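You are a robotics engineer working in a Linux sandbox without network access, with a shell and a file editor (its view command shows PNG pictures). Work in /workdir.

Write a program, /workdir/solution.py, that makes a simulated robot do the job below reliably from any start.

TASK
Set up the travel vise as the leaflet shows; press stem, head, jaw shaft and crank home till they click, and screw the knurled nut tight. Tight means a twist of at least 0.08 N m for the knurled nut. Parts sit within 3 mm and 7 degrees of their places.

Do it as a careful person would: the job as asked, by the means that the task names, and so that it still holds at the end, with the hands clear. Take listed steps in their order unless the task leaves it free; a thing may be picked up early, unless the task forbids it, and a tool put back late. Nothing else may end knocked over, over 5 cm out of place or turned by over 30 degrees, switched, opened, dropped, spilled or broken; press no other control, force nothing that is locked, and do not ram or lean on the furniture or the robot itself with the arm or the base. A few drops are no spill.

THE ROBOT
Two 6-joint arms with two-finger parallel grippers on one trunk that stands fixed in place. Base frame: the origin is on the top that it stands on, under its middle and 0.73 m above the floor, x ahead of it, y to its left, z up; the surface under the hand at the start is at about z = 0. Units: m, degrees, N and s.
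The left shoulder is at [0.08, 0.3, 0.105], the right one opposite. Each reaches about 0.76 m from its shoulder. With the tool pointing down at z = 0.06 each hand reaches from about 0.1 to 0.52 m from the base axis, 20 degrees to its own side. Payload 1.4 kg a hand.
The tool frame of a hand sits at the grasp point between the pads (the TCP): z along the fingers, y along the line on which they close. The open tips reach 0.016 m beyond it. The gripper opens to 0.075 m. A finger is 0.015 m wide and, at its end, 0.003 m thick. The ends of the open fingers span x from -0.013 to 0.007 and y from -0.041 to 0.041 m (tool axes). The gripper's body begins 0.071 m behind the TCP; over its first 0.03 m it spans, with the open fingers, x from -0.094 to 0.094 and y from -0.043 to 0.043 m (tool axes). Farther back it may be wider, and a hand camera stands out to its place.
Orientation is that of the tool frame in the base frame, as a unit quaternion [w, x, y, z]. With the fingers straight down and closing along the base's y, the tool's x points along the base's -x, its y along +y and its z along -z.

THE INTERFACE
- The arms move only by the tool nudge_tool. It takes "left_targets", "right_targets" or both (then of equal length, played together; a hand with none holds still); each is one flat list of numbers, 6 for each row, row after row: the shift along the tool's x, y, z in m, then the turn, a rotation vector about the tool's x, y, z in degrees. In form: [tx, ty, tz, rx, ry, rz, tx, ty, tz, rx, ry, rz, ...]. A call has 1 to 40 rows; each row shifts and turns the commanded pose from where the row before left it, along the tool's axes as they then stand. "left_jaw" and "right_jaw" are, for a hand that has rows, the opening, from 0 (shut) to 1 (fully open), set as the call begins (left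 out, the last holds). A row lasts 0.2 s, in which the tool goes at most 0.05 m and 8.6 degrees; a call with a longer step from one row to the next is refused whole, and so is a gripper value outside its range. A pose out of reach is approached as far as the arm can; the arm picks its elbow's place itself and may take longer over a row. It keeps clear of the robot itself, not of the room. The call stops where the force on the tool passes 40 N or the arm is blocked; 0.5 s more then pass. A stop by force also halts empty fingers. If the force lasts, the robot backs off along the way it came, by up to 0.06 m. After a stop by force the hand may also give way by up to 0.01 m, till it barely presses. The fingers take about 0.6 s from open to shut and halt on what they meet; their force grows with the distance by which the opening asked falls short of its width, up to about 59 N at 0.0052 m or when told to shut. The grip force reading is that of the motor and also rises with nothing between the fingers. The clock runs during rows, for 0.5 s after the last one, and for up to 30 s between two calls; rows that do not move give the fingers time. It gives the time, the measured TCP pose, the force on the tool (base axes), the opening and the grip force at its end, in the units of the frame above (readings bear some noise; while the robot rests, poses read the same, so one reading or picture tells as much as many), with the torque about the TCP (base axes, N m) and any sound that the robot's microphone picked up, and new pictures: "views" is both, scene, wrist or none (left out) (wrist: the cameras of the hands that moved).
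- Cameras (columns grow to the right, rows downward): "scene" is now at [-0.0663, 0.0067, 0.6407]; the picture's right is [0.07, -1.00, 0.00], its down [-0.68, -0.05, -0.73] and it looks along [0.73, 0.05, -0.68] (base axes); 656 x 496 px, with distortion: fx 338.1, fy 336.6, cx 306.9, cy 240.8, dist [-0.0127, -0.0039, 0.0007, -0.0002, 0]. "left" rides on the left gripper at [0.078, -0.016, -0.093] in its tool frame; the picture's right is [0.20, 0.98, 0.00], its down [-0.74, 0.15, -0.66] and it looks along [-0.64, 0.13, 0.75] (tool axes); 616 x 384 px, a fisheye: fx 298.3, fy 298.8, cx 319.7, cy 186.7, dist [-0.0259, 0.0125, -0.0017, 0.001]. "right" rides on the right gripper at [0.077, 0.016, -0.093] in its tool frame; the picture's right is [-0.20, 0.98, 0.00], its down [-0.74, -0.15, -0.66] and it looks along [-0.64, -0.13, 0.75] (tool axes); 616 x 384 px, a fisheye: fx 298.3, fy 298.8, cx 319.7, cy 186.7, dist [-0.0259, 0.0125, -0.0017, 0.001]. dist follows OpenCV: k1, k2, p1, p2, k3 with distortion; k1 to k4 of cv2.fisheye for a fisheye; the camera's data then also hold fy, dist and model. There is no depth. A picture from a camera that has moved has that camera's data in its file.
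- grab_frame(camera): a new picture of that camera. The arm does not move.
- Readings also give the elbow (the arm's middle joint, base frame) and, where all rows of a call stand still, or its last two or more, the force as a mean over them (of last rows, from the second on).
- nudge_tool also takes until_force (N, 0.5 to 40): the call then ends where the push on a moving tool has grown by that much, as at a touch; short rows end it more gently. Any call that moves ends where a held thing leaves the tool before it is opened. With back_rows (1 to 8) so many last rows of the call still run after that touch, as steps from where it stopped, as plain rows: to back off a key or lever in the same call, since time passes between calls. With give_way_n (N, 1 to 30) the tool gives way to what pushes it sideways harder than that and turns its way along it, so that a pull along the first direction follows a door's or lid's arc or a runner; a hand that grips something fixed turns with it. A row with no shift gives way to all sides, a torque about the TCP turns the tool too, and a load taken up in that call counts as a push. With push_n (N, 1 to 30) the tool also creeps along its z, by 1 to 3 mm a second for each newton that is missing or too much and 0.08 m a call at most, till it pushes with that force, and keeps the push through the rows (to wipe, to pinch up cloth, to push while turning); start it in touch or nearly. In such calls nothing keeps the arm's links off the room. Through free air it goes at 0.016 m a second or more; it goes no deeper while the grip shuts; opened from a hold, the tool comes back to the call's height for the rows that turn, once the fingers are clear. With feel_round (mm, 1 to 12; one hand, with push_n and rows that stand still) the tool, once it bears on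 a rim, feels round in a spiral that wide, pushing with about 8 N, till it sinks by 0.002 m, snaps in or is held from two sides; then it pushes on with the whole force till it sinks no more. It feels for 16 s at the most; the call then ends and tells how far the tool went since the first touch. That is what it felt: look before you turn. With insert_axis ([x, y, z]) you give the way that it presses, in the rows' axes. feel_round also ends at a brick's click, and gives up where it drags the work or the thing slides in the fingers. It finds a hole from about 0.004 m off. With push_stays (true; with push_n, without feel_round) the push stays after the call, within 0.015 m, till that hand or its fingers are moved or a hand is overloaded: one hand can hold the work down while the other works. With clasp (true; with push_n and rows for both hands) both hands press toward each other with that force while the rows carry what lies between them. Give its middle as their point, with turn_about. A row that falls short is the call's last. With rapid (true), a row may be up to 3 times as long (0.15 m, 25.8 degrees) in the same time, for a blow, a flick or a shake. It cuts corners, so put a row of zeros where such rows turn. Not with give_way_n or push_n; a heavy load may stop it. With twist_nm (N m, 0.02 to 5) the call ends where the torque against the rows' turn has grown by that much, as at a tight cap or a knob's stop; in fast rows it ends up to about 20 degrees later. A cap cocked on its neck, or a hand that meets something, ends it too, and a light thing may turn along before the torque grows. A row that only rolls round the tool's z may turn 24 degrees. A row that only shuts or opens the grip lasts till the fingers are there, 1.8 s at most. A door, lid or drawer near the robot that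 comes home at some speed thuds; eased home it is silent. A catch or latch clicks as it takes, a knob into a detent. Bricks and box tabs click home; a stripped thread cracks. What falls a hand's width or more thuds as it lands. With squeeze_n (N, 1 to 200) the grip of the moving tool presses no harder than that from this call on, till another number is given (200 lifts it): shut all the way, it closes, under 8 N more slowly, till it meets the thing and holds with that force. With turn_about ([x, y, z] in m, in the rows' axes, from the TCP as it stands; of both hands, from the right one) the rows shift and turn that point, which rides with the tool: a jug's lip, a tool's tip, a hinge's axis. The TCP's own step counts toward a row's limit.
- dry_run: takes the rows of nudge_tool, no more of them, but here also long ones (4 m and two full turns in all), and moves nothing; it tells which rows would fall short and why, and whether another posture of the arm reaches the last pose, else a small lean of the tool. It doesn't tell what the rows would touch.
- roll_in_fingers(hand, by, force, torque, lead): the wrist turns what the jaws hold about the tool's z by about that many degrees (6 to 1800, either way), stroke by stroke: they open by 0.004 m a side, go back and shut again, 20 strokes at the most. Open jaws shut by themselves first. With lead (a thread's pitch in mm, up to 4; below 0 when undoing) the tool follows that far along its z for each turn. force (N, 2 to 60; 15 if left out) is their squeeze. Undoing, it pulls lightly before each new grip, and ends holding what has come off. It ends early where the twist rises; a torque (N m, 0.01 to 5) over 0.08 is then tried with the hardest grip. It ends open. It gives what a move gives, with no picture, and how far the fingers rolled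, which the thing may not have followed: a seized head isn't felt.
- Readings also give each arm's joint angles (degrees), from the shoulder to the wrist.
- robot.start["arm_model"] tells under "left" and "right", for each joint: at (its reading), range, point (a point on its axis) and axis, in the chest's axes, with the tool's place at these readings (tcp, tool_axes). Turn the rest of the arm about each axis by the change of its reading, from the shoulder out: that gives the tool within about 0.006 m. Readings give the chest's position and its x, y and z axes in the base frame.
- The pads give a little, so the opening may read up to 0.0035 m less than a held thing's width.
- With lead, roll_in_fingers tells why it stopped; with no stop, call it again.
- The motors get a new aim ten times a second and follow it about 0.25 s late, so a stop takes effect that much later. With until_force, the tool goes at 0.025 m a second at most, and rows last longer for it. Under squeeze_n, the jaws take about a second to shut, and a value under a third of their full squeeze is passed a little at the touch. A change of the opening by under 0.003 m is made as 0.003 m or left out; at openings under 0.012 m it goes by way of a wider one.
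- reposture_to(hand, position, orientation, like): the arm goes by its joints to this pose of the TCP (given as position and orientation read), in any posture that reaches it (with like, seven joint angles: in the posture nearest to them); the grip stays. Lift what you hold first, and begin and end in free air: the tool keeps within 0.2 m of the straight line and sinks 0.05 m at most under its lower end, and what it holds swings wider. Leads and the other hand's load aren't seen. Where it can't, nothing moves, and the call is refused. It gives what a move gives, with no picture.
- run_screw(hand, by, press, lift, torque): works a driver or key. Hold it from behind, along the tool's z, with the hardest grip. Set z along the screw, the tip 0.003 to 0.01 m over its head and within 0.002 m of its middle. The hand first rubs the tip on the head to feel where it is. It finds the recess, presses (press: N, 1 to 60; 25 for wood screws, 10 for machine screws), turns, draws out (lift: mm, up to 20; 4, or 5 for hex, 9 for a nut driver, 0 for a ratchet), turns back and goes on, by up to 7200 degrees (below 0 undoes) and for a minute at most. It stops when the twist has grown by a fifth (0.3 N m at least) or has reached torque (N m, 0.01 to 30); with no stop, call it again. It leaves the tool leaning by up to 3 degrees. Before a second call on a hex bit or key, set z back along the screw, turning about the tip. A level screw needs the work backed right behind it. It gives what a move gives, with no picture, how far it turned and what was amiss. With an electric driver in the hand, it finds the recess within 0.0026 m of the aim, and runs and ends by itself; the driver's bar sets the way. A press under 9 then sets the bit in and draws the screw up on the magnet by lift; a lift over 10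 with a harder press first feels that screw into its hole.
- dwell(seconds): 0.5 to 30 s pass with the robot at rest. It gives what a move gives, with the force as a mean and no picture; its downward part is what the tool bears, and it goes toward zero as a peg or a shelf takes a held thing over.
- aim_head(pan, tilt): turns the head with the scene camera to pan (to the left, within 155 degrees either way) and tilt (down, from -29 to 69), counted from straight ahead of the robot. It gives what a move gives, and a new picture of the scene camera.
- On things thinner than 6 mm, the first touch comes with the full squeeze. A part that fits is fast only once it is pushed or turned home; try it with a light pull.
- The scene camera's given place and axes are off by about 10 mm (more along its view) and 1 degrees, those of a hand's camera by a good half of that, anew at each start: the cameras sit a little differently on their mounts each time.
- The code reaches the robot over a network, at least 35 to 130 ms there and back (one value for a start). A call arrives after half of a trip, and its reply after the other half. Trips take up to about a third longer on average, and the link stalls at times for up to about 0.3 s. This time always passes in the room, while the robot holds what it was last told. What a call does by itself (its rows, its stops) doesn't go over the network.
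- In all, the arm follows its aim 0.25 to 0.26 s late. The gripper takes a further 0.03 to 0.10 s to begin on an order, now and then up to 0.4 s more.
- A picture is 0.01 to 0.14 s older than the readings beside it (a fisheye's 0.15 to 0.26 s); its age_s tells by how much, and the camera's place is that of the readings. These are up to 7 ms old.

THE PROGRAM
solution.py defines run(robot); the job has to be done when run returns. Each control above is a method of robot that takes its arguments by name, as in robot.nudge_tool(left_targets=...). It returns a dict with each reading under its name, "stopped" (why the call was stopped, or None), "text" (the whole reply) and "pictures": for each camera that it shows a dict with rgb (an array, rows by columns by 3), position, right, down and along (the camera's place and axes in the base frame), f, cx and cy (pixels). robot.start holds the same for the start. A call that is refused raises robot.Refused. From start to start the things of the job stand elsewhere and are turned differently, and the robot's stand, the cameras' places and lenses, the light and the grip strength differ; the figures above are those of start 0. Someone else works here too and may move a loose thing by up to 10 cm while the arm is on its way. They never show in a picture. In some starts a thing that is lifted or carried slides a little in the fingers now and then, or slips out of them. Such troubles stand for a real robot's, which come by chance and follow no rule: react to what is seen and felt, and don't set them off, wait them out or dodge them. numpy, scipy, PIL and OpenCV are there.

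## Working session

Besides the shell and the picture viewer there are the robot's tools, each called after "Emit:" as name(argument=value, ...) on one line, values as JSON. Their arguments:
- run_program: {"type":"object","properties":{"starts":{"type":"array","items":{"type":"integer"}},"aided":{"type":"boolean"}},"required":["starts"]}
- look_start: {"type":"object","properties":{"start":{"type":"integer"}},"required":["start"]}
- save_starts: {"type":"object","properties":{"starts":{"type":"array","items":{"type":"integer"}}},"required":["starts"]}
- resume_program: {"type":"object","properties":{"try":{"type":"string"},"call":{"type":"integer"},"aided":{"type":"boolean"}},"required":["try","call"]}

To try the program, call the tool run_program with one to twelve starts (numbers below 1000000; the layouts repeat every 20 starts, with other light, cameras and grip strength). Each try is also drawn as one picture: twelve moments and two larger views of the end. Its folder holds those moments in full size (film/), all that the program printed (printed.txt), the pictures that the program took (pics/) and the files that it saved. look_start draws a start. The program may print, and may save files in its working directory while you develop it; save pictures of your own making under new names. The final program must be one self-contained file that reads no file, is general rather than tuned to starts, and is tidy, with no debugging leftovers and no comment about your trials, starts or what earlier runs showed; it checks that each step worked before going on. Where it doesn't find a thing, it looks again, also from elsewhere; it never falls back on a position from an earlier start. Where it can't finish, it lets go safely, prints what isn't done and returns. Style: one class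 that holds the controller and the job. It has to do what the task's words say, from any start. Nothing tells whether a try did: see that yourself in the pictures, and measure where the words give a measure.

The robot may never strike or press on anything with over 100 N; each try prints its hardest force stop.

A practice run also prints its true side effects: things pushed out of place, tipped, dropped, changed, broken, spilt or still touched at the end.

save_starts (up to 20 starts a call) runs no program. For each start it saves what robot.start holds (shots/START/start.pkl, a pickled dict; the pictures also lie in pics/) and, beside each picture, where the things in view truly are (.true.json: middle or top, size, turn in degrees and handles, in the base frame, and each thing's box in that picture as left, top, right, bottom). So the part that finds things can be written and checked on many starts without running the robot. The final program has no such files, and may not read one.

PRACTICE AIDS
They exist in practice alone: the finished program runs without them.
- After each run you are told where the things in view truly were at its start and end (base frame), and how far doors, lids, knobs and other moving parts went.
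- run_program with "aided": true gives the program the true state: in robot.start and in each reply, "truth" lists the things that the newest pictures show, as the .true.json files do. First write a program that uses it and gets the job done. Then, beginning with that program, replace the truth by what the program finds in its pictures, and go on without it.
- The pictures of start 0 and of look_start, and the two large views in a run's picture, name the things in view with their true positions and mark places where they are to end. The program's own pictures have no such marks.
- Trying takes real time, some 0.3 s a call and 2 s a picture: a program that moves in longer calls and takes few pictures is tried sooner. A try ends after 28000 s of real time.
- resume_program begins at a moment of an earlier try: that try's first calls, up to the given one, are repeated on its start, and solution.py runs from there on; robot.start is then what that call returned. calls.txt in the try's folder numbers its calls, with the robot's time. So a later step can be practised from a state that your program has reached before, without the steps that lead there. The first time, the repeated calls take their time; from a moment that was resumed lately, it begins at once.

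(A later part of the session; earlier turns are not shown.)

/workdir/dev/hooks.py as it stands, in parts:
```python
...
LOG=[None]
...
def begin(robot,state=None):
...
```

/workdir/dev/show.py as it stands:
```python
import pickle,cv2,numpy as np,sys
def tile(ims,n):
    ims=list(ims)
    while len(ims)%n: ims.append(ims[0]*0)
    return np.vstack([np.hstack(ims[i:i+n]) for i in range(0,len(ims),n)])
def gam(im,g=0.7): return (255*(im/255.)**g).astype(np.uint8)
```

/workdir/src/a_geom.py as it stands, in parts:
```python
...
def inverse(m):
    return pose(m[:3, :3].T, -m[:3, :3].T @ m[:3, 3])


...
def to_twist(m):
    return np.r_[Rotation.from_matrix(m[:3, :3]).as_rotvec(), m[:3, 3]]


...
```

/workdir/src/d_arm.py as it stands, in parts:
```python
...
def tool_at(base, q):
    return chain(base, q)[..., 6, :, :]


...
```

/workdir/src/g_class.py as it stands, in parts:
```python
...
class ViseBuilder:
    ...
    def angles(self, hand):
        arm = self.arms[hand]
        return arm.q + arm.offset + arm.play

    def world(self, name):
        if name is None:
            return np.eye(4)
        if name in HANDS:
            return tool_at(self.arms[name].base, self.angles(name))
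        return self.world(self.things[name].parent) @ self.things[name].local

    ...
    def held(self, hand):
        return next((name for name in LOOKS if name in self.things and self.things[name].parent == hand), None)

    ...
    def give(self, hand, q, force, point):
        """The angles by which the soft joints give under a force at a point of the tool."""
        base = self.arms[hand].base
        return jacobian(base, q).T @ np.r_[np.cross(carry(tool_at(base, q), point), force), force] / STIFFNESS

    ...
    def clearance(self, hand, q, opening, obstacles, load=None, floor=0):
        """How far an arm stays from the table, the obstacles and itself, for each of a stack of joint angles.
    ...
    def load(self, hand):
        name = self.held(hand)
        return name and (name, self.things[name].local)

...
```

```bash
cd /workdir; cat /tmp/mem.txt; python dev/sum.py 6
```

```text
               total        used        free      shared  buff/cache   available
Mem:            3984         876        2386          13         958        3108
Swap:              0           0           0
 02:34:11 up  3:50,  0 users,  load average: 1.36, 1.46, 0.95
USER       PID %CPU %MEM    VSZ   RSS TTY      STAT START   TIME COMMAND
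root         1  0.2  0.4  73348 19768 ?        S<Ll Dec26   0:39 /process_api --firecracker-init --addr 0.0.0.0:2024 --max-ws-buffer-size 32768 --bloc
047_start2 L> R =set_pe(66); L
   !! forced drop stem [181. -34.  78.]
   
   !! 87 dropped follow < travel < insert < insert < mount
    L> L 8N
   !! 191 stopped in row 3 (left hand): the arm was blocked drive < push < push < press < traced < press < insert < insert < mount
    [T3.8] L 16N
   !! 218 stopped in row 3 (left hand): the arm was blocked drive < push < push < press < traced < press < insert < insert < mount
    [T2.3] L 16N [T0.2] =stem(185); L seek [T-0.2] =sleeve(128); R [T-0.0] =rest(59); L~~ [T-0.5] =screen(59); L>
   !! forced drop head [333.  78.  53.]
   
   !! 522 dropped follow < travel < put < fetch < mount
    R>
   !! 544 stopped in row 34 (right hand): the held thing left the tool drive < follow < follow < travel < put < fetch < mount
    L>? L> L> L seek 18N [T-0.8] =head(226); R seek 16N [T0.3] =shaft(113); L>
   !! 859 stopped in row 1 (left hand): the held thing left the tool drive < glide < settle < settle < put < fetch < mount
   
   !! in recover 876 stopped in row 1 (left hand): the arm was blocked (hand on the robot's body) drive < glide < withdraw < put < set_down < recover
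    R>~~
   !! 877 the right arm found no clear way travel < reach_for < pick < fetch < mount
    L> R>~~
   !! 881 the right arm found no clear way travel < reach_for < pick < fetch < mount
    L>
   !! 885 a pose was out of reach drive < glide < settle < settle < reach_for < pick < fetch < mount
    R>~~
   !! 886 the right arm found no clear way travel < reach_for < pick < fetch < mount =clear_(48) 
047_start3 L> R =set_pe(75); L seek 18N
   !! 167 stopped in row 3 (left hand): the arm was blocked drive < push < push < press < traced < press < insert < insert < mount
    [T4.2] L 16N
   !! 197 stopped in row 3 (left hand): the arm was blocked drive < push < push < press < traced < press < insert < insert < mount
    [T3.9] L 16N [T2.1] =stem(156)  L L
   !! forced drop sleeve [172. -51. 164.]
    THUD
   !! 264 dropped follow < travel < insert < insert < mount
    NONE L>
   !! 330 a pose was out of reach drive < glide < settle < settle < put < fetch < mount
   
   !! in recover 331 no place for the sleeve was found set_down < recover
   
   !! in recover 332 no place for the sleeve was found set_down < recover
   
   !! in recover 333 no place for the sleeve was found set_down < recover
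   
   !! in recover 334 no place for the sleeve was found set_down < recover
   
   !! in recover 335 no place for the sleeve was found set_down < recover
   
   !! in recover 336 no place for the sleeve was found set_down < recover
   
   !! in recover 337 no place for the sleeve was found set_down < recover
   
047_start32 L> R> R =set_pe(95); L 20N [T0.6] =stem(72); L [T-0.6] =sleeve(76); R
   !! 260 stopped in row 4 (right hand): the held thing left the tool drive < follow < follow < travel < insert < insert < mount
    R [T0.8] =rest(79); R [T4.1]
   !! 384 the screen does not sit in its place mount
    L [T-0.3] =screen(82); R> L~~ seek 18N [T-0.8] =head(102); R 18N [T-0.7] =shaft(105); L
   !! 655 a pose was out of reach drive < glide < settle < settle < reach_for < brace < insert < insert < mount
    L
   !! 688 stopped in row 6 (left hand): the held thing left the tool drive < follow < follow < travel < insert < insert < mount
    L
   !! 733 a pose was out of reach drive < glide < settle < settle < reach_for < brace < insert < insert < mount
    L
   !! 792 a pose was out of reach drive < glide < settle < settle < reach_for < brace < insert < insert < mount
    L
   !! 851 a pose was out of reach drive < glide < settle < settle < reach_for < brace < insert < insert < mount
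    L
   !! 913 a pose was out of reach drive < glide < settle < settle < reach_for < brace < insert < insert < mount =clear_(319) 
047_start4 L>
   !! forced drop rest [339. 143.  45.]
   
   !! 19 dropped follow < travel < put < fetch < set_pedestal
    R =set_pe(62); L seek 16N [T0.9] =stem(66); L~~ [T-0.7] =sleeve(71); L
   !! forced drop rest [251.   8. 137.]
    THUD
   !! 214 dropped follow < travel < insert < insert < mount
    NONE
   !! 247 a pose was out of reach drive < glide < withdraw < put < set_down < haul < fetch < mount
    L> L> R [T-1.1] =rest(140); R [T2.3] =screen(64); R> R 18N [T-0.6] =head(109); R R R R R 16N [T-0.3] =shaft(126); L>
   !! forced drop crank [332. 300.  68.]
   
   !! 655 dropped follow < travel < put < fetch < mount
    L> L
   !! 740 a pose was out of reach drive < glide < settle < settle < reach_for < brace < insert < insert < mount
    L
   !! 804 a pose was out of reach drive < glide < settle < settle < reach_for < brace < insert < insert < mount
    L
   !! 861 a pose was out of reach drive < glide < settle < settle < reach_for < brace < insert < insert < mount
    L
   !! 920 a pose was out of reach drive < glide < settle < settle < reach_for < brace < insert < insert < mount
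    L> L> L
   !! 1052 a pose was out of reach drive < glide < settle < settle < reach_for < brace < insert < insert < mount =clear_(431) 
047_start5 L> L>
   !! forced drop nut [222. 198. 104.]
    THUD
   !! 60 dropped follow < travel < put < fetch < set_pedestal
   ???? L
   !! 93 stopped in row 8 (left hand): the held thing left the tool drive < follow < follow < travel < put < set_pedestal
    R =set_pe(133); L seek 6N [T1.4] =stem(84); L [T-0.3] =sleeve(77); R~~
   !! 297 the right arm found no clear way travel < reach_for < pick < fetch < mount
    L~~ [T-1.5] =rest(61); R
   !! forced drop screen [ 334. -174.  148.]
    THUD
   !! 377 dropped follow < travel < insert < insert < mount
    R> R> R> R> R> R> R> R>
   !! 423 the screen could not be taken fetch < mount
    R> R> R> R> R> R> R> R>
   !! 463 the screen could not be taken fetch < mount
    R> R> R> R> R> R> R> R>
   !! 503 the screen could not be taken fetch < mount
    R> R> R> R> R> R> R> R>
   !! 543 the screen could not be taken fetch < mount
    R> R> R> R> R> R> R> R>
   !! 584 the screen could not be taken fetch < mount =clear_(228) 
047_start6 L> R =set_pe(66); L seek 20N
   !! 165 stopped in row 3 (left hand): the arm was blocked drive < push < push < press < traced < press < insert < insert < mount
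    [T3.7] L 16N
   !! 196 stopped in row 3 (left hand): the arm was blocked drive < push < push < press < traced < press < insert < insert < mount
    [T3.0] L 14N [T0.6] =stem(159); L~~ [T-0.6] =sleeve(70); R [T-0.1] =rest(73); R seek [T1.4] =screen(72); L> R> L~ seek 18N [T0.1] =head(159); R 16N [T-0.6] =shaft(107); L>
   !! forced drop crank [374. 151.  33.]
   
   !! 729 dropped follow < travel < put < fetch < mount
    L>
   !! forced drop crank [412. 189.  53.]
   
   !! 758 dropped follow < travel < put < fetch < mount
    L> L
   !! 841 a pose was out of reach drive < follow < follow < travel < reach_for < brace < insert < insert < mount
    L
   !! 903 a pose was out of reach drive < glide < settle < settle < reach_for < brace < insert < insert < mount
    L
   !! 977 a pose was out of reach drive < glide < settle < settle < reach_for < brace < insert < insert < mount
    L
   !! 1042 a pose was out of reach drive < glide < settle < settle < reach_for < brace < insert < insert < mount =clear_(353) 
```

```bash
cd /workdir/runs; grep -h "#.*reach" 047*/log.txt | cut -c1-330 | awk 'NR%2==1' | head -14; echo; grep -B14 -m1 "TROUBLE 165" 047_start6/log.txt | cut -c1-250
```

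```text
   # 885 nudge_tool None left hand out of reach, approached as far as the arm can: row 1 (row 1: the arm would meet the robot's body; short by 0.007 m and 0.0 degrees)
   # 655 nudge_tool None right hand out of reach, approached as far as the arm can: row 1 (row 1: joint 4, 6 at its end (1 is at the shoulder); short by 0.004 m and 1.0 degrees)
   # 792 nudge_tool None right hand out of reach, approached as far as the arm can: row 1 (row 1: joint 4, 6 at its end (1 is at the shoulder); short by 0.006 m and 1.0 degrees)
   # 913 nudge_tool None right hand out of reach, approached as far as the arm can: row 1 (row 1: joint 4, 6 at its end (1 is at the shoulder); short by 0.007 m and 1.0 degrees)
   # 740 nudge_tool None right hand out of reach, approached as far as the arm can: row 1 (row 1: joint 4 at its end (1 is at the shoulder); short by 0.008 m and 2.0 degrees)
   # 861 nudge_tool None right hand out of reach, approached as far as the arm can: row 1 (row 1: joint 4 at its end (1 is at the shoulder); short by 0.005 m and 1.0 degrees)
   # 1052 nudge_tool None right hand out of reach, approached as far as the arm can: row 1 (row 1: joint 4 at its end (1 is at the shoulder); short by 0.005 m and 0.0 degrees)
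   # 903 nudge_tool None right hand out of reach, approached as far as the arm can: row 1 (row 1: joint 4, 6 at its end (1 is at the shoulder); short by 0.007 m and 2.0 degrees)
   # 1042 nudge_tool None right hand out of reach, approached as far as the arm can: row 1 (row 1: joint 4, 6 at its end (1 is at the shoulder); short by 0.009 m and 2.0 degrees)

== checkpoint stemheld call 87 t 125.8 offs [[-0.5, 0.2, -0.1, -1.1, -1.4, 1.2], [-0.5, -0.4, 0.6, -0.0, 0.1, -2.6]]
 look 98 l stem 76 d6.0,5.4; pede 92 d2.2,0.9  
 look 99 r pede 68 d8.8,1.3; stem 77 d1.9,1.8  
 look 106 l stem 70 d0.4,0.7; pede 89 d1.5,0.5  
 look 107 r pede 71; stem 73 d0.8,0.4  
 look 109 l stem 73; pede 89 d0.6,0.2  
 look 110 r pede 71; stem 77  
  131 feed 21.5 21.5 19.5/1N 19.7/0N 19.4/1N 19.2/2N 17.9/2N 18.4/1N 18.3/2N 18.4/2N 17.7/2N at 17.7 side [-1.1, 0.8] rot [1.5, -1.2, -1.8]
  149 seek  at 16.4 side [1.5, -2.6] rot [-0.4, -1.2, -2.8]
  149 feed  at 16.4 side [1.5, -2.6] rot [-0.4, -1.2, -2.8]
 look 150 l stem 73; pede 86 d1.4,0.2  
  156 feed 17.0 16.6/1N 16.6/2N 16.1/3N 15.8/3N at 15.8 side [-0.3, -0.2] rot [-1.0, 1.3, 0.2]
   # 165 nudge_tool stopped in row 3 (left hand): the arm was blocked; the commanded pose is now the measured one stopped in row 3 (left hand): the arm was blocked; the commanded pose is now the measured one
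  165 press 15.2/6N 14.8/8N 14.0/10N 13.1/12N 12.2/14N 9.3/16N 5.2/18N 4.9/20N at 15.0 side [-0.9, 4.8] rot [3.5, 1.5, -0.8]
TROUBLE 165 stopped in row 3 (left hand): the arm was blocked; the commanded pose is now the measured one drive < push < push < press < traced < press < insert < insert < mount
```

```bash
cd /workdir/dev; cat > t26.py <<'E'
from hooks import *
os.chdir('/workdir/v'); LOG[0]=sys.stdout
for r in sys.argv[1:]:
    run,tag=r.split(':')
    j=begin(Record(start={},Refused=Exception),glob.glob(f'/workdir/runs/{run}/state_{tag}.pkl')[0])
    print(r,'ped',j.world('pedestal')[:3,3]*1000 if 'pedestal' in j.things else '')
    for h,a in j.arms.items():
        if np.abs(a.q-PARKED[h]).max()>.1: print('  ',h,'q',np.round(a.q/DEG),'off',np.round(a.offset/DEG,1),'tcp',np.round(j.world(h)[:3,3]*1000),'z',j.world(h)[:3,2],'y',j.world(h)[:3,1],j.held(h),'clear',j.clearance(h,j.angles(h)[None],a.opening,[])*1000)
E
python t26.py 047_start32:t655 047_start4:t740 047_start6:t841 047_start6:t903 047_start6:t165 047_start3:t167 047_start2:t191 047_start3:t330 047_start4:t247 047_start2:t859 047_start2:t876 047_start2:t885; python - <<'E'
from env import *
st=pickle.load(open('/workdir/shots/0/start.pkl','rb')); print(st['arm_model']['left']['range'])
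E
```

```text
047_start32:t655 ped [184.3  -59.93   0.88]
   left q [-65. -35. 160. -24. 102.   6.] off [ 0.5 -0.2  0.9  0.2 -0.2 -1.8] tcp [173.  -7. 139.] z [ 0.23 -0.96 -0.19] y [0.97 0.23 0.04] crank clear [30.]
   right q [   2.  -12.  127.   87.   24. -117.] off [-0.3  0.7 -0.5  0.5 -0.8 -0. ] tcp [ 223. -157.  144.] z [-0.18  0.91 -0.36] y [-0.98 -0.21 -0.04] None clear [30.]
047_start4:t740 ped [184.46 -62.31   0.69]
   left q [-66. -36. 160. -20.  98.  -0.] off [-0.4  0.8 -0.9 -1.6 -1.6  1.7] tcp [172.  -9. 138.] z [ 0.27 -0.94 -0.21] y [ 0.96  0.28 -0.  ] crank clear [30.]
   right q [   7.  -16.  122.   88.   32. -102.] off [-0.5  1.1 -0.9 -1.7 -1.5 -4.7] tcp [ 223. -160.  156.] z [-0.2   0.84 -0.5 ] y [-0.97 -0.25 -0.03] None clear [30.]
047_start6:t841 ped [179.32 -54.17   1.25]
   left q [-67. -40. 162. -22.  96.  -1.] off [-0.5  0.3 -0.2 -0.7 -0.7  2.3] tcp [166.  -0. 137.] z [ 0.28 -0.94 -0.19] y [0.96 0.28 0.  ] crank clear [30.]
   right q [   4.  -11.  125.   88.   24. -117.] off [-0.6  1.2 -1.2  1.5 -0.5 -3.3] tcp [ 226. -153.  150.] z [-0.21  0.9  -0.37] y [-0.96 -0.26 -0.1 ] None clear [30.]
047_start6:t903 ped [178.96 -53.89   1.14]
   left q [-67. -32. 143.   8.  97.   0.] off [-0.5  0.3 -0.2 -0.7 -0.6  2.3] tcp [167.  -2. 140.] z [ 0.23 -0.84 -0.48] y [ 0.96  0.27 -0.01] crank clear [30.]
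   right q [   4.  -10.  125.   87.   23. -117.] off [-0.6  1.2 -1.3  1.5 -0.5 -3.3] tcp [ 226. -150.  148.] z [-0.22  0.91 -0.35] y [-0.96 -0.26 -0.07] None clear [30.]
047_start6:t165 ped [182.57 -57.67   0.11]
   left q [-70. -12. 133.  10.  93.  -0.] off [-1.   0.2 -0.  -0.8 -1.9  2. ] tcp [177. -44.  99.] z [ 0.24 -0.73 -0.65] y [0.96 0.29 0.02] stem clear [30.]
047_start3:t167 ped [181.49 -59.68   0.08]
   left q [-72.  -8. 128.  14.  89.  -4.] off [-0.2  0.4 -0.6 -0.6  0.2  4.7] tcp [176. -52.  98.] z [ 0.24 -0.68 -0.69] y [0.95 0.31 0.02] stem clear [30.]
047_start2:t191 ped [183.32 -62.52   0.29]
   left q [-70. -16. 158. -42.  93.  -2.] off [ 0.4  0.5 -0.1 -1.1 -0.3  1.6] tcp [181. -54. 114.] z [ 0.3  -0.94 -0.18] y [ 0.95  0.3  -0.01] stem clear [24.83]
047_start3:t330 ped [178.53 -57.38   0.56]
   left q [-32.  66.  25.  88.  81. -98.] off [-0.2 -0.1  0.1 -1.2  0.5  5.2] tcp [490.   5.  30.] z [ 0.13  0.09 -0.99] y [-0.86  0.5  -0.06] sleeve clear [10.53]
047_start4:t247 ped [184.99 -61.2   -0.01]
   right q [ 89.  23. 142. -49. 154.  82.] off [-0.7  1.1 -0.9 -1.8 -1.6 -4.8] tcp [202. 112.  41.] z [ 0.9   0.39 -0.19] y [-0.08  0.57  0.82] None clear [-4.63]
047_start2:t859 ped [182.06 -64.74   1.42]
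   left q [-80. -22. 146.  54.  50. -87.] off [ 0.2  0.3  0.1 -1.2 -0.1  1.6] tcp [159. 150.  32.] z [ 0.63  0.07 -0.77] y [-0.11  0.99  0.  ] crank clear [14.17]
[[-148.0, 173.0], [-88.0, 118.0], [0.0, 0.0], [2.0, 175.0], [-88.0, 88.0], [2.0, 178.0], [-118.0, 118.0]]Traceback (most recent call last):
  File "/workdir/dev/t26.py", line 5, in <module>
    j=begin(Record(start={},Refused=Exception),glob.glob(f'/workdir/runs/{run}/state_{tag}.pkl')[0])
                                               ~~~~~~~~~~~~~~~~~~~~~~~~~~~~~~~~~~~~~~~~~~~~~~~~~^^^
IndexError: list index out of range
```

```bash
cd /workdir/dev; grep -h -B3 "TROUBLE.*blocked drive < push" ../runs/047*/log.txt | grep -v "^--\|#\|TROUBLE" | cut -c1-200; grep -h " press " ../runs/04[567]*/log.txt | grep -v TROUB| awk '{print $(NF-11),$(NF-10)}' | tr '\n' ';'; cat > t27.py <<'E'
from hooks import *
os.chdir('/workdir/v'); LOG[0]=sys.stdout
for r in sys.argv[1:]:
    run,tag,F=r.split(':'); F=float(F)
    j=begin(Record(start={},Refused=Exception),glob.glob(f'/workdir/runs/{run}/state_{tag}.pkl')[0])
    h='left'; a=j.arms[h]; q=j.angles(h); g=j.give(h,q,-F*Z,PAD); t=to_twist(inverse(tool_at(a.base,q))@tool_at(a.base,q+g))
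    print(r,'give',np.round(g/DEG,1),'lead',np.linalg.norm(t[3:])*1000,np.linalg.norm(t[:3])/DEG,'z',j.world(h)[:3,2])
E
python t27.py 047_start6:t165:22 047_start6:t196:18 047_start3:t167:20 047_start3:t197:18 047_start2:t191:10 047_start2:t218:18; grep -h "PLAN stem" ../runs/04[567]*/log.txt | cut -c1-150; grep -A8 "^16[45] " ../runs/047_start6/calls.txt | cut -c1-300 | head -5
```

```text
-0.7/16N -2.5/18N;1.2/16N -2.6/18N;-4.0/16N -5.8/18N;-2.8/16N -4.1/18N;-2.6/16N -4.9/18N;2.7/14N -1.9/16N;-3.0/14N -4.5/16N;-2.1/12N -3.3/14N;-1.4/14N -2.6/16N;3.2/16N -0.8/18N;-3.5/16N -5.3/18N;-1.9/14N -3.3/16N;press 1.9/6N;-1.2/12N -1.9/14N;-0.1/14N -1.1/16N;1.8/16N -1.6/18N;-1.5/14N -3.2/16N;10.6/14N 10.1/16N;-0.1/12N -0.6/14N;0.8/14N -0.9/16N;5.3/18N -3.3/20N;2.0/16N -2.1/18N;-4.8/16N -6.2/18N;-1.0/14N -1.8/16N;1.4/16N -2.2/18N;-3.2/14N -5.0/16N;press 0.3/6N;9.3/16N 5.2/18N;0.1/12N -0.7/14N;0.4/12N -0.8/14N;2.3/16N -1.8/18N;-3.4/14N -4.5/16N;047_start6:t165:22 give [ 0.   5.5  6.3 20.4 -0.  -0.1] lead 154.99024581734506 32.2693967192467 z [ 0.24 -0.73 -0.65]
047_start6:t196:18 give [ 0.   4.6  5.2 17.9 -0.7 -0. ] lead 136.84048941485966 27.696406569597702 z [ 0.2  -0.78 -0.6 ]
047_start3:t167:20 give [ 0.   5.1  5.6 17.2  0.3 -0.1] lead 134.52976857627044 27.951233482060918 z [ 0.24 -0.68 -0.69]
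047_start3:t197:18 give [ 0.   4.6  5.2 18.1 -0.6 -0. ] lead 138.44212163136382 27.959615762872726 z [ 0.21 -0.78 -0.59]
047_start2:t191:10 give [ 0.   2.6  3.1 13.6 -0.1  0. ] lead 98.06276161680033 19.295057338906673 z [ 0.3  -0.94 -0.18]
047_start2:t218:18 give [ 0.   4.7  5.2 18.  -0.5  0. ] lead 138.43072899539263 27.888561297436556 z [ 0.22 -0.78 -0.59]
PLAN stem left grip 50 seat 1 cost 0.0 open 34 q [-21.0, 13.0, 107.0, 22.0, 77.0, -16.0] -> [-69.0, -2.0, 122.0, 20.0, 95.0, 5.0] [186.0, -59.0, 10.0]
PLAN stem left grip 50 seat 1 cost 0.0 open 34 q [-15.0, -0.0, 122.0, 20.0, 80.0, -12.0] -> [-70.0, -2.0, 122.0, 20.0, 94.0, 5.0] [184.0, -59.0, 10.0]
PLAN stem NONE
PLAN stem NONE
PLAN stem NONE
PLAN stem NONE
PLAN stem NONE
PLAN stem NONE
PLAN stem NONE
PLAN stem NONE
PLAN stem NONE
PLAN stem NONE
PLAN stem NONE
PLAN stem NONE
PLAN stem NONE
PLAN stem NONE
PLAN stem NONE
PLAN stem NONE
PLAN stem NONE
PLAN stem NONE
PLAN stem NONE
PLAN stem NONE
PLAN stem left grip 14 seat 3 cost 0.0 open 34 q [-43.0, 40.0, 67.0, 42.0, 64.0, -36.0] -> [-70.0, -2.0, 122.0, 20.0, 94.0, 4.0] [183.0, -58.0, 10.0] 
PLAN stem left grip 50 seat 1 cost 0.0 open 34 q [-34.0, 23.0, 94.0, 29.0, 69.0, -26.0] -> [-70.0, -2.0, 122.0, 20.0, 94.0, 5.0] [184.0, -60.0, 10.0] 
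PLAN stem left grip 50 seat 1 cost 0.0 open 34 q [-15.0, 1.0, 121.0, 19.0, 81.0, -11.0] -> [-70.0, -2.0, 122.0, 20.0, 94.0, 4.0] [184.0, -60.0, 10.0] 
PLAN stem left grip 457 seat None cost 6.5 open 34 q [-81.0, -2.0, 131.0, 33.0, 82.0, -23.0] -> [-43.0, 27.0, 94.0, 53.0, 71.0, -72.0] [418.0, 78.0, 5
PLAN stem left grip 550 seat 2 cost 2.5 open 26 q [-56.0, 26.0, 99.0, 54.0, 80.0, 94.0] -> [-69.0, -16.0, 160.0, -44.0, 95.0, 1.0] [184.0, -63.0, 10.0
PLAN stem left grip 85 seat 0 cost 0.0 open 34 q [-70.0, -6.0, 130.0, 8.0, 93.0, 0.0] -> [-70.0, -7.0, 133.0, 4.0, 93.0, 3.0] [183.0, -63.0, 10.0] 0.0
PLAN stem left grip 87 seat 0 cost 0.0 open 34 q [-70.0, 9.0, 105.0, 38.0, 93.0, 3.0] -> [-70.0, 7.0, 109.0, 35.0, 92.0, 3.0] [184.0, -63.0, 10.0] 0.0
PLAN stem left grip 50 seat 1 cost 0.0 open 34 q [-20.0, 14.0, 105.0, 22.0, 78.0, -15.0] -> [-70.0, -1.0, 122.0, 20.0, 94.0, 4.0] [183.0, -61.0, 10.0]
PLAN stem left grip 85 seat 0 cost 0.0 open 34 q [-70.0, -8.0, 133.0, 5.0, 95.0, 3.0] -> [-70.0, -8.0, 134.0, 4.0, 94.0, 4.0] [181.0, -60.0, 10.0] 0.0
PLAN stem left grip 87 seat 0 cost 0.0 open 34 q [-70.0, 6.0, 109.0, 36.0, 93.0, 4.0] -> [-71.0, 6.0, 110.0, 34.0, 92.0, 4.0] [181.0, -59.0, 10.0] 0.0
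PLAN stem left grip 50 seat 1 cost 0.0 open 34 q [-43.0, 40.0, 66.0, 43.0, 64.0, -36.0] -> [-70.0, -2.0, 122.0, 20.0, 94.0, 5.0] [183.0, -58.0, 10.0] 
PLAN stem left grip 14 seat 3 cost 0.0 open 34 q [-13.0, 12.0, 108.0, 21.0, 82.0, -10.0] -> [-70.0, -2.0, 122.0, 20.0, 94.0, 4.0] [185.0, -59.0, 10.0]
PLAN stem left grip 50 seat 1 cost 0.0 open 34 q [-28.0, 18.0, 99.0, 25.0, 73.0, -22.0] -> [-69.0, -1.0, 121.0, 20.0, 95.0, 6.0] [187.0, -62.0, 10.0] 
PLAN stem left grip 50 seat 1 cost 0.0 open 34 q [-21.0, 14.0, 105.0, 22.0, 77.0, -16.0] -> [-70.0, -1.0, 122.0, 20.0, 94.0, 4.0] [183.0, -60.0, 10.0]
PLAN stem left grip 85 seat 0 cost 0.0 open 34 q [-69.0, -8.0, 133.0, 6.0, 95.0, 5.0] -> [-69.0, -8.0, 134.0, 4.0, 95.0, 4.0] [183.0, -58.0, 10.0] 0.0
PLAN stem left grip 87 seat 0 cost 0.0 open 34 q [-70.0, 5.0, 109.0, 35.0, 93.0, 4.0] -> [-70.0, 5.0, 111.0, 34.0, 93.0, 4.0] [182.0, -57.0, 10.0] 0.0
164 223.4 s nudge_tool
165 225.1 s nudge_tool
166 226.0 s nudge_tool
167 227.0 s nudge_tool
168 227.9 s nudge_tool
```

```bash
cd /workdir; wc -l src/*.py dev/*.py dev/*.sh | tail -80
```

```text
   184 src/a_geom.py
    86 src/b_models.py
   260 src/c_vision.py
    60 src/d_arm.py
   143 src/e_find.py
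   130 src/f_grips.py
   508 src/g_class.py
   195 src/h_plan.py
   492 src/i_act.py
    91 src/j_job.py
     4 src/z_run.py
    35 dev/cam.py
    33 dev/col.py
    56 dev/dims.py
     3 dev/ed.py
    25 dev/env.py
    33 dev/fing.py
    36 dev/grid.py
   144 dev/hooks.py
    33 dev/kin.py
    38 dev/lib0.py
    15 dev/m.py
    18 dev/mk.py
     9 dev/shots.py
     6 dev/show.py
    24 dev/sum.py
    21 dev/t1.py
    23 dev/t10.py
    32 dev/t11.py
     8 dev/t12.py
     6 dev/t13.py
    11 dev/t14.py
    11 dev/t15.py
     4 dev/t16.py
    27 dev/t17.py
    18 dev/t18.py
    11 dev/t19.py
    14 dev/t2.py
    17 dev/t20.py
     4 dev/t21.py
    12 dev/t22.py
    14 dev/t23.py
    24 dev/t24.py
    12 dev/t25.py
     8 dev/t26.py
     7 dev/t27.py
    47 dev/t3.py
    22 dev/t4.py
    47 dev/t5.py
    67 dev/t6.py
    16 dev/t7.py
    22 dev/t8.py
    19 dev/t9.py
    16 dev/z.py
    11 dev/drop.sh
     9 dev/full.sh
     2 dev/last.sh
  3223 total
```

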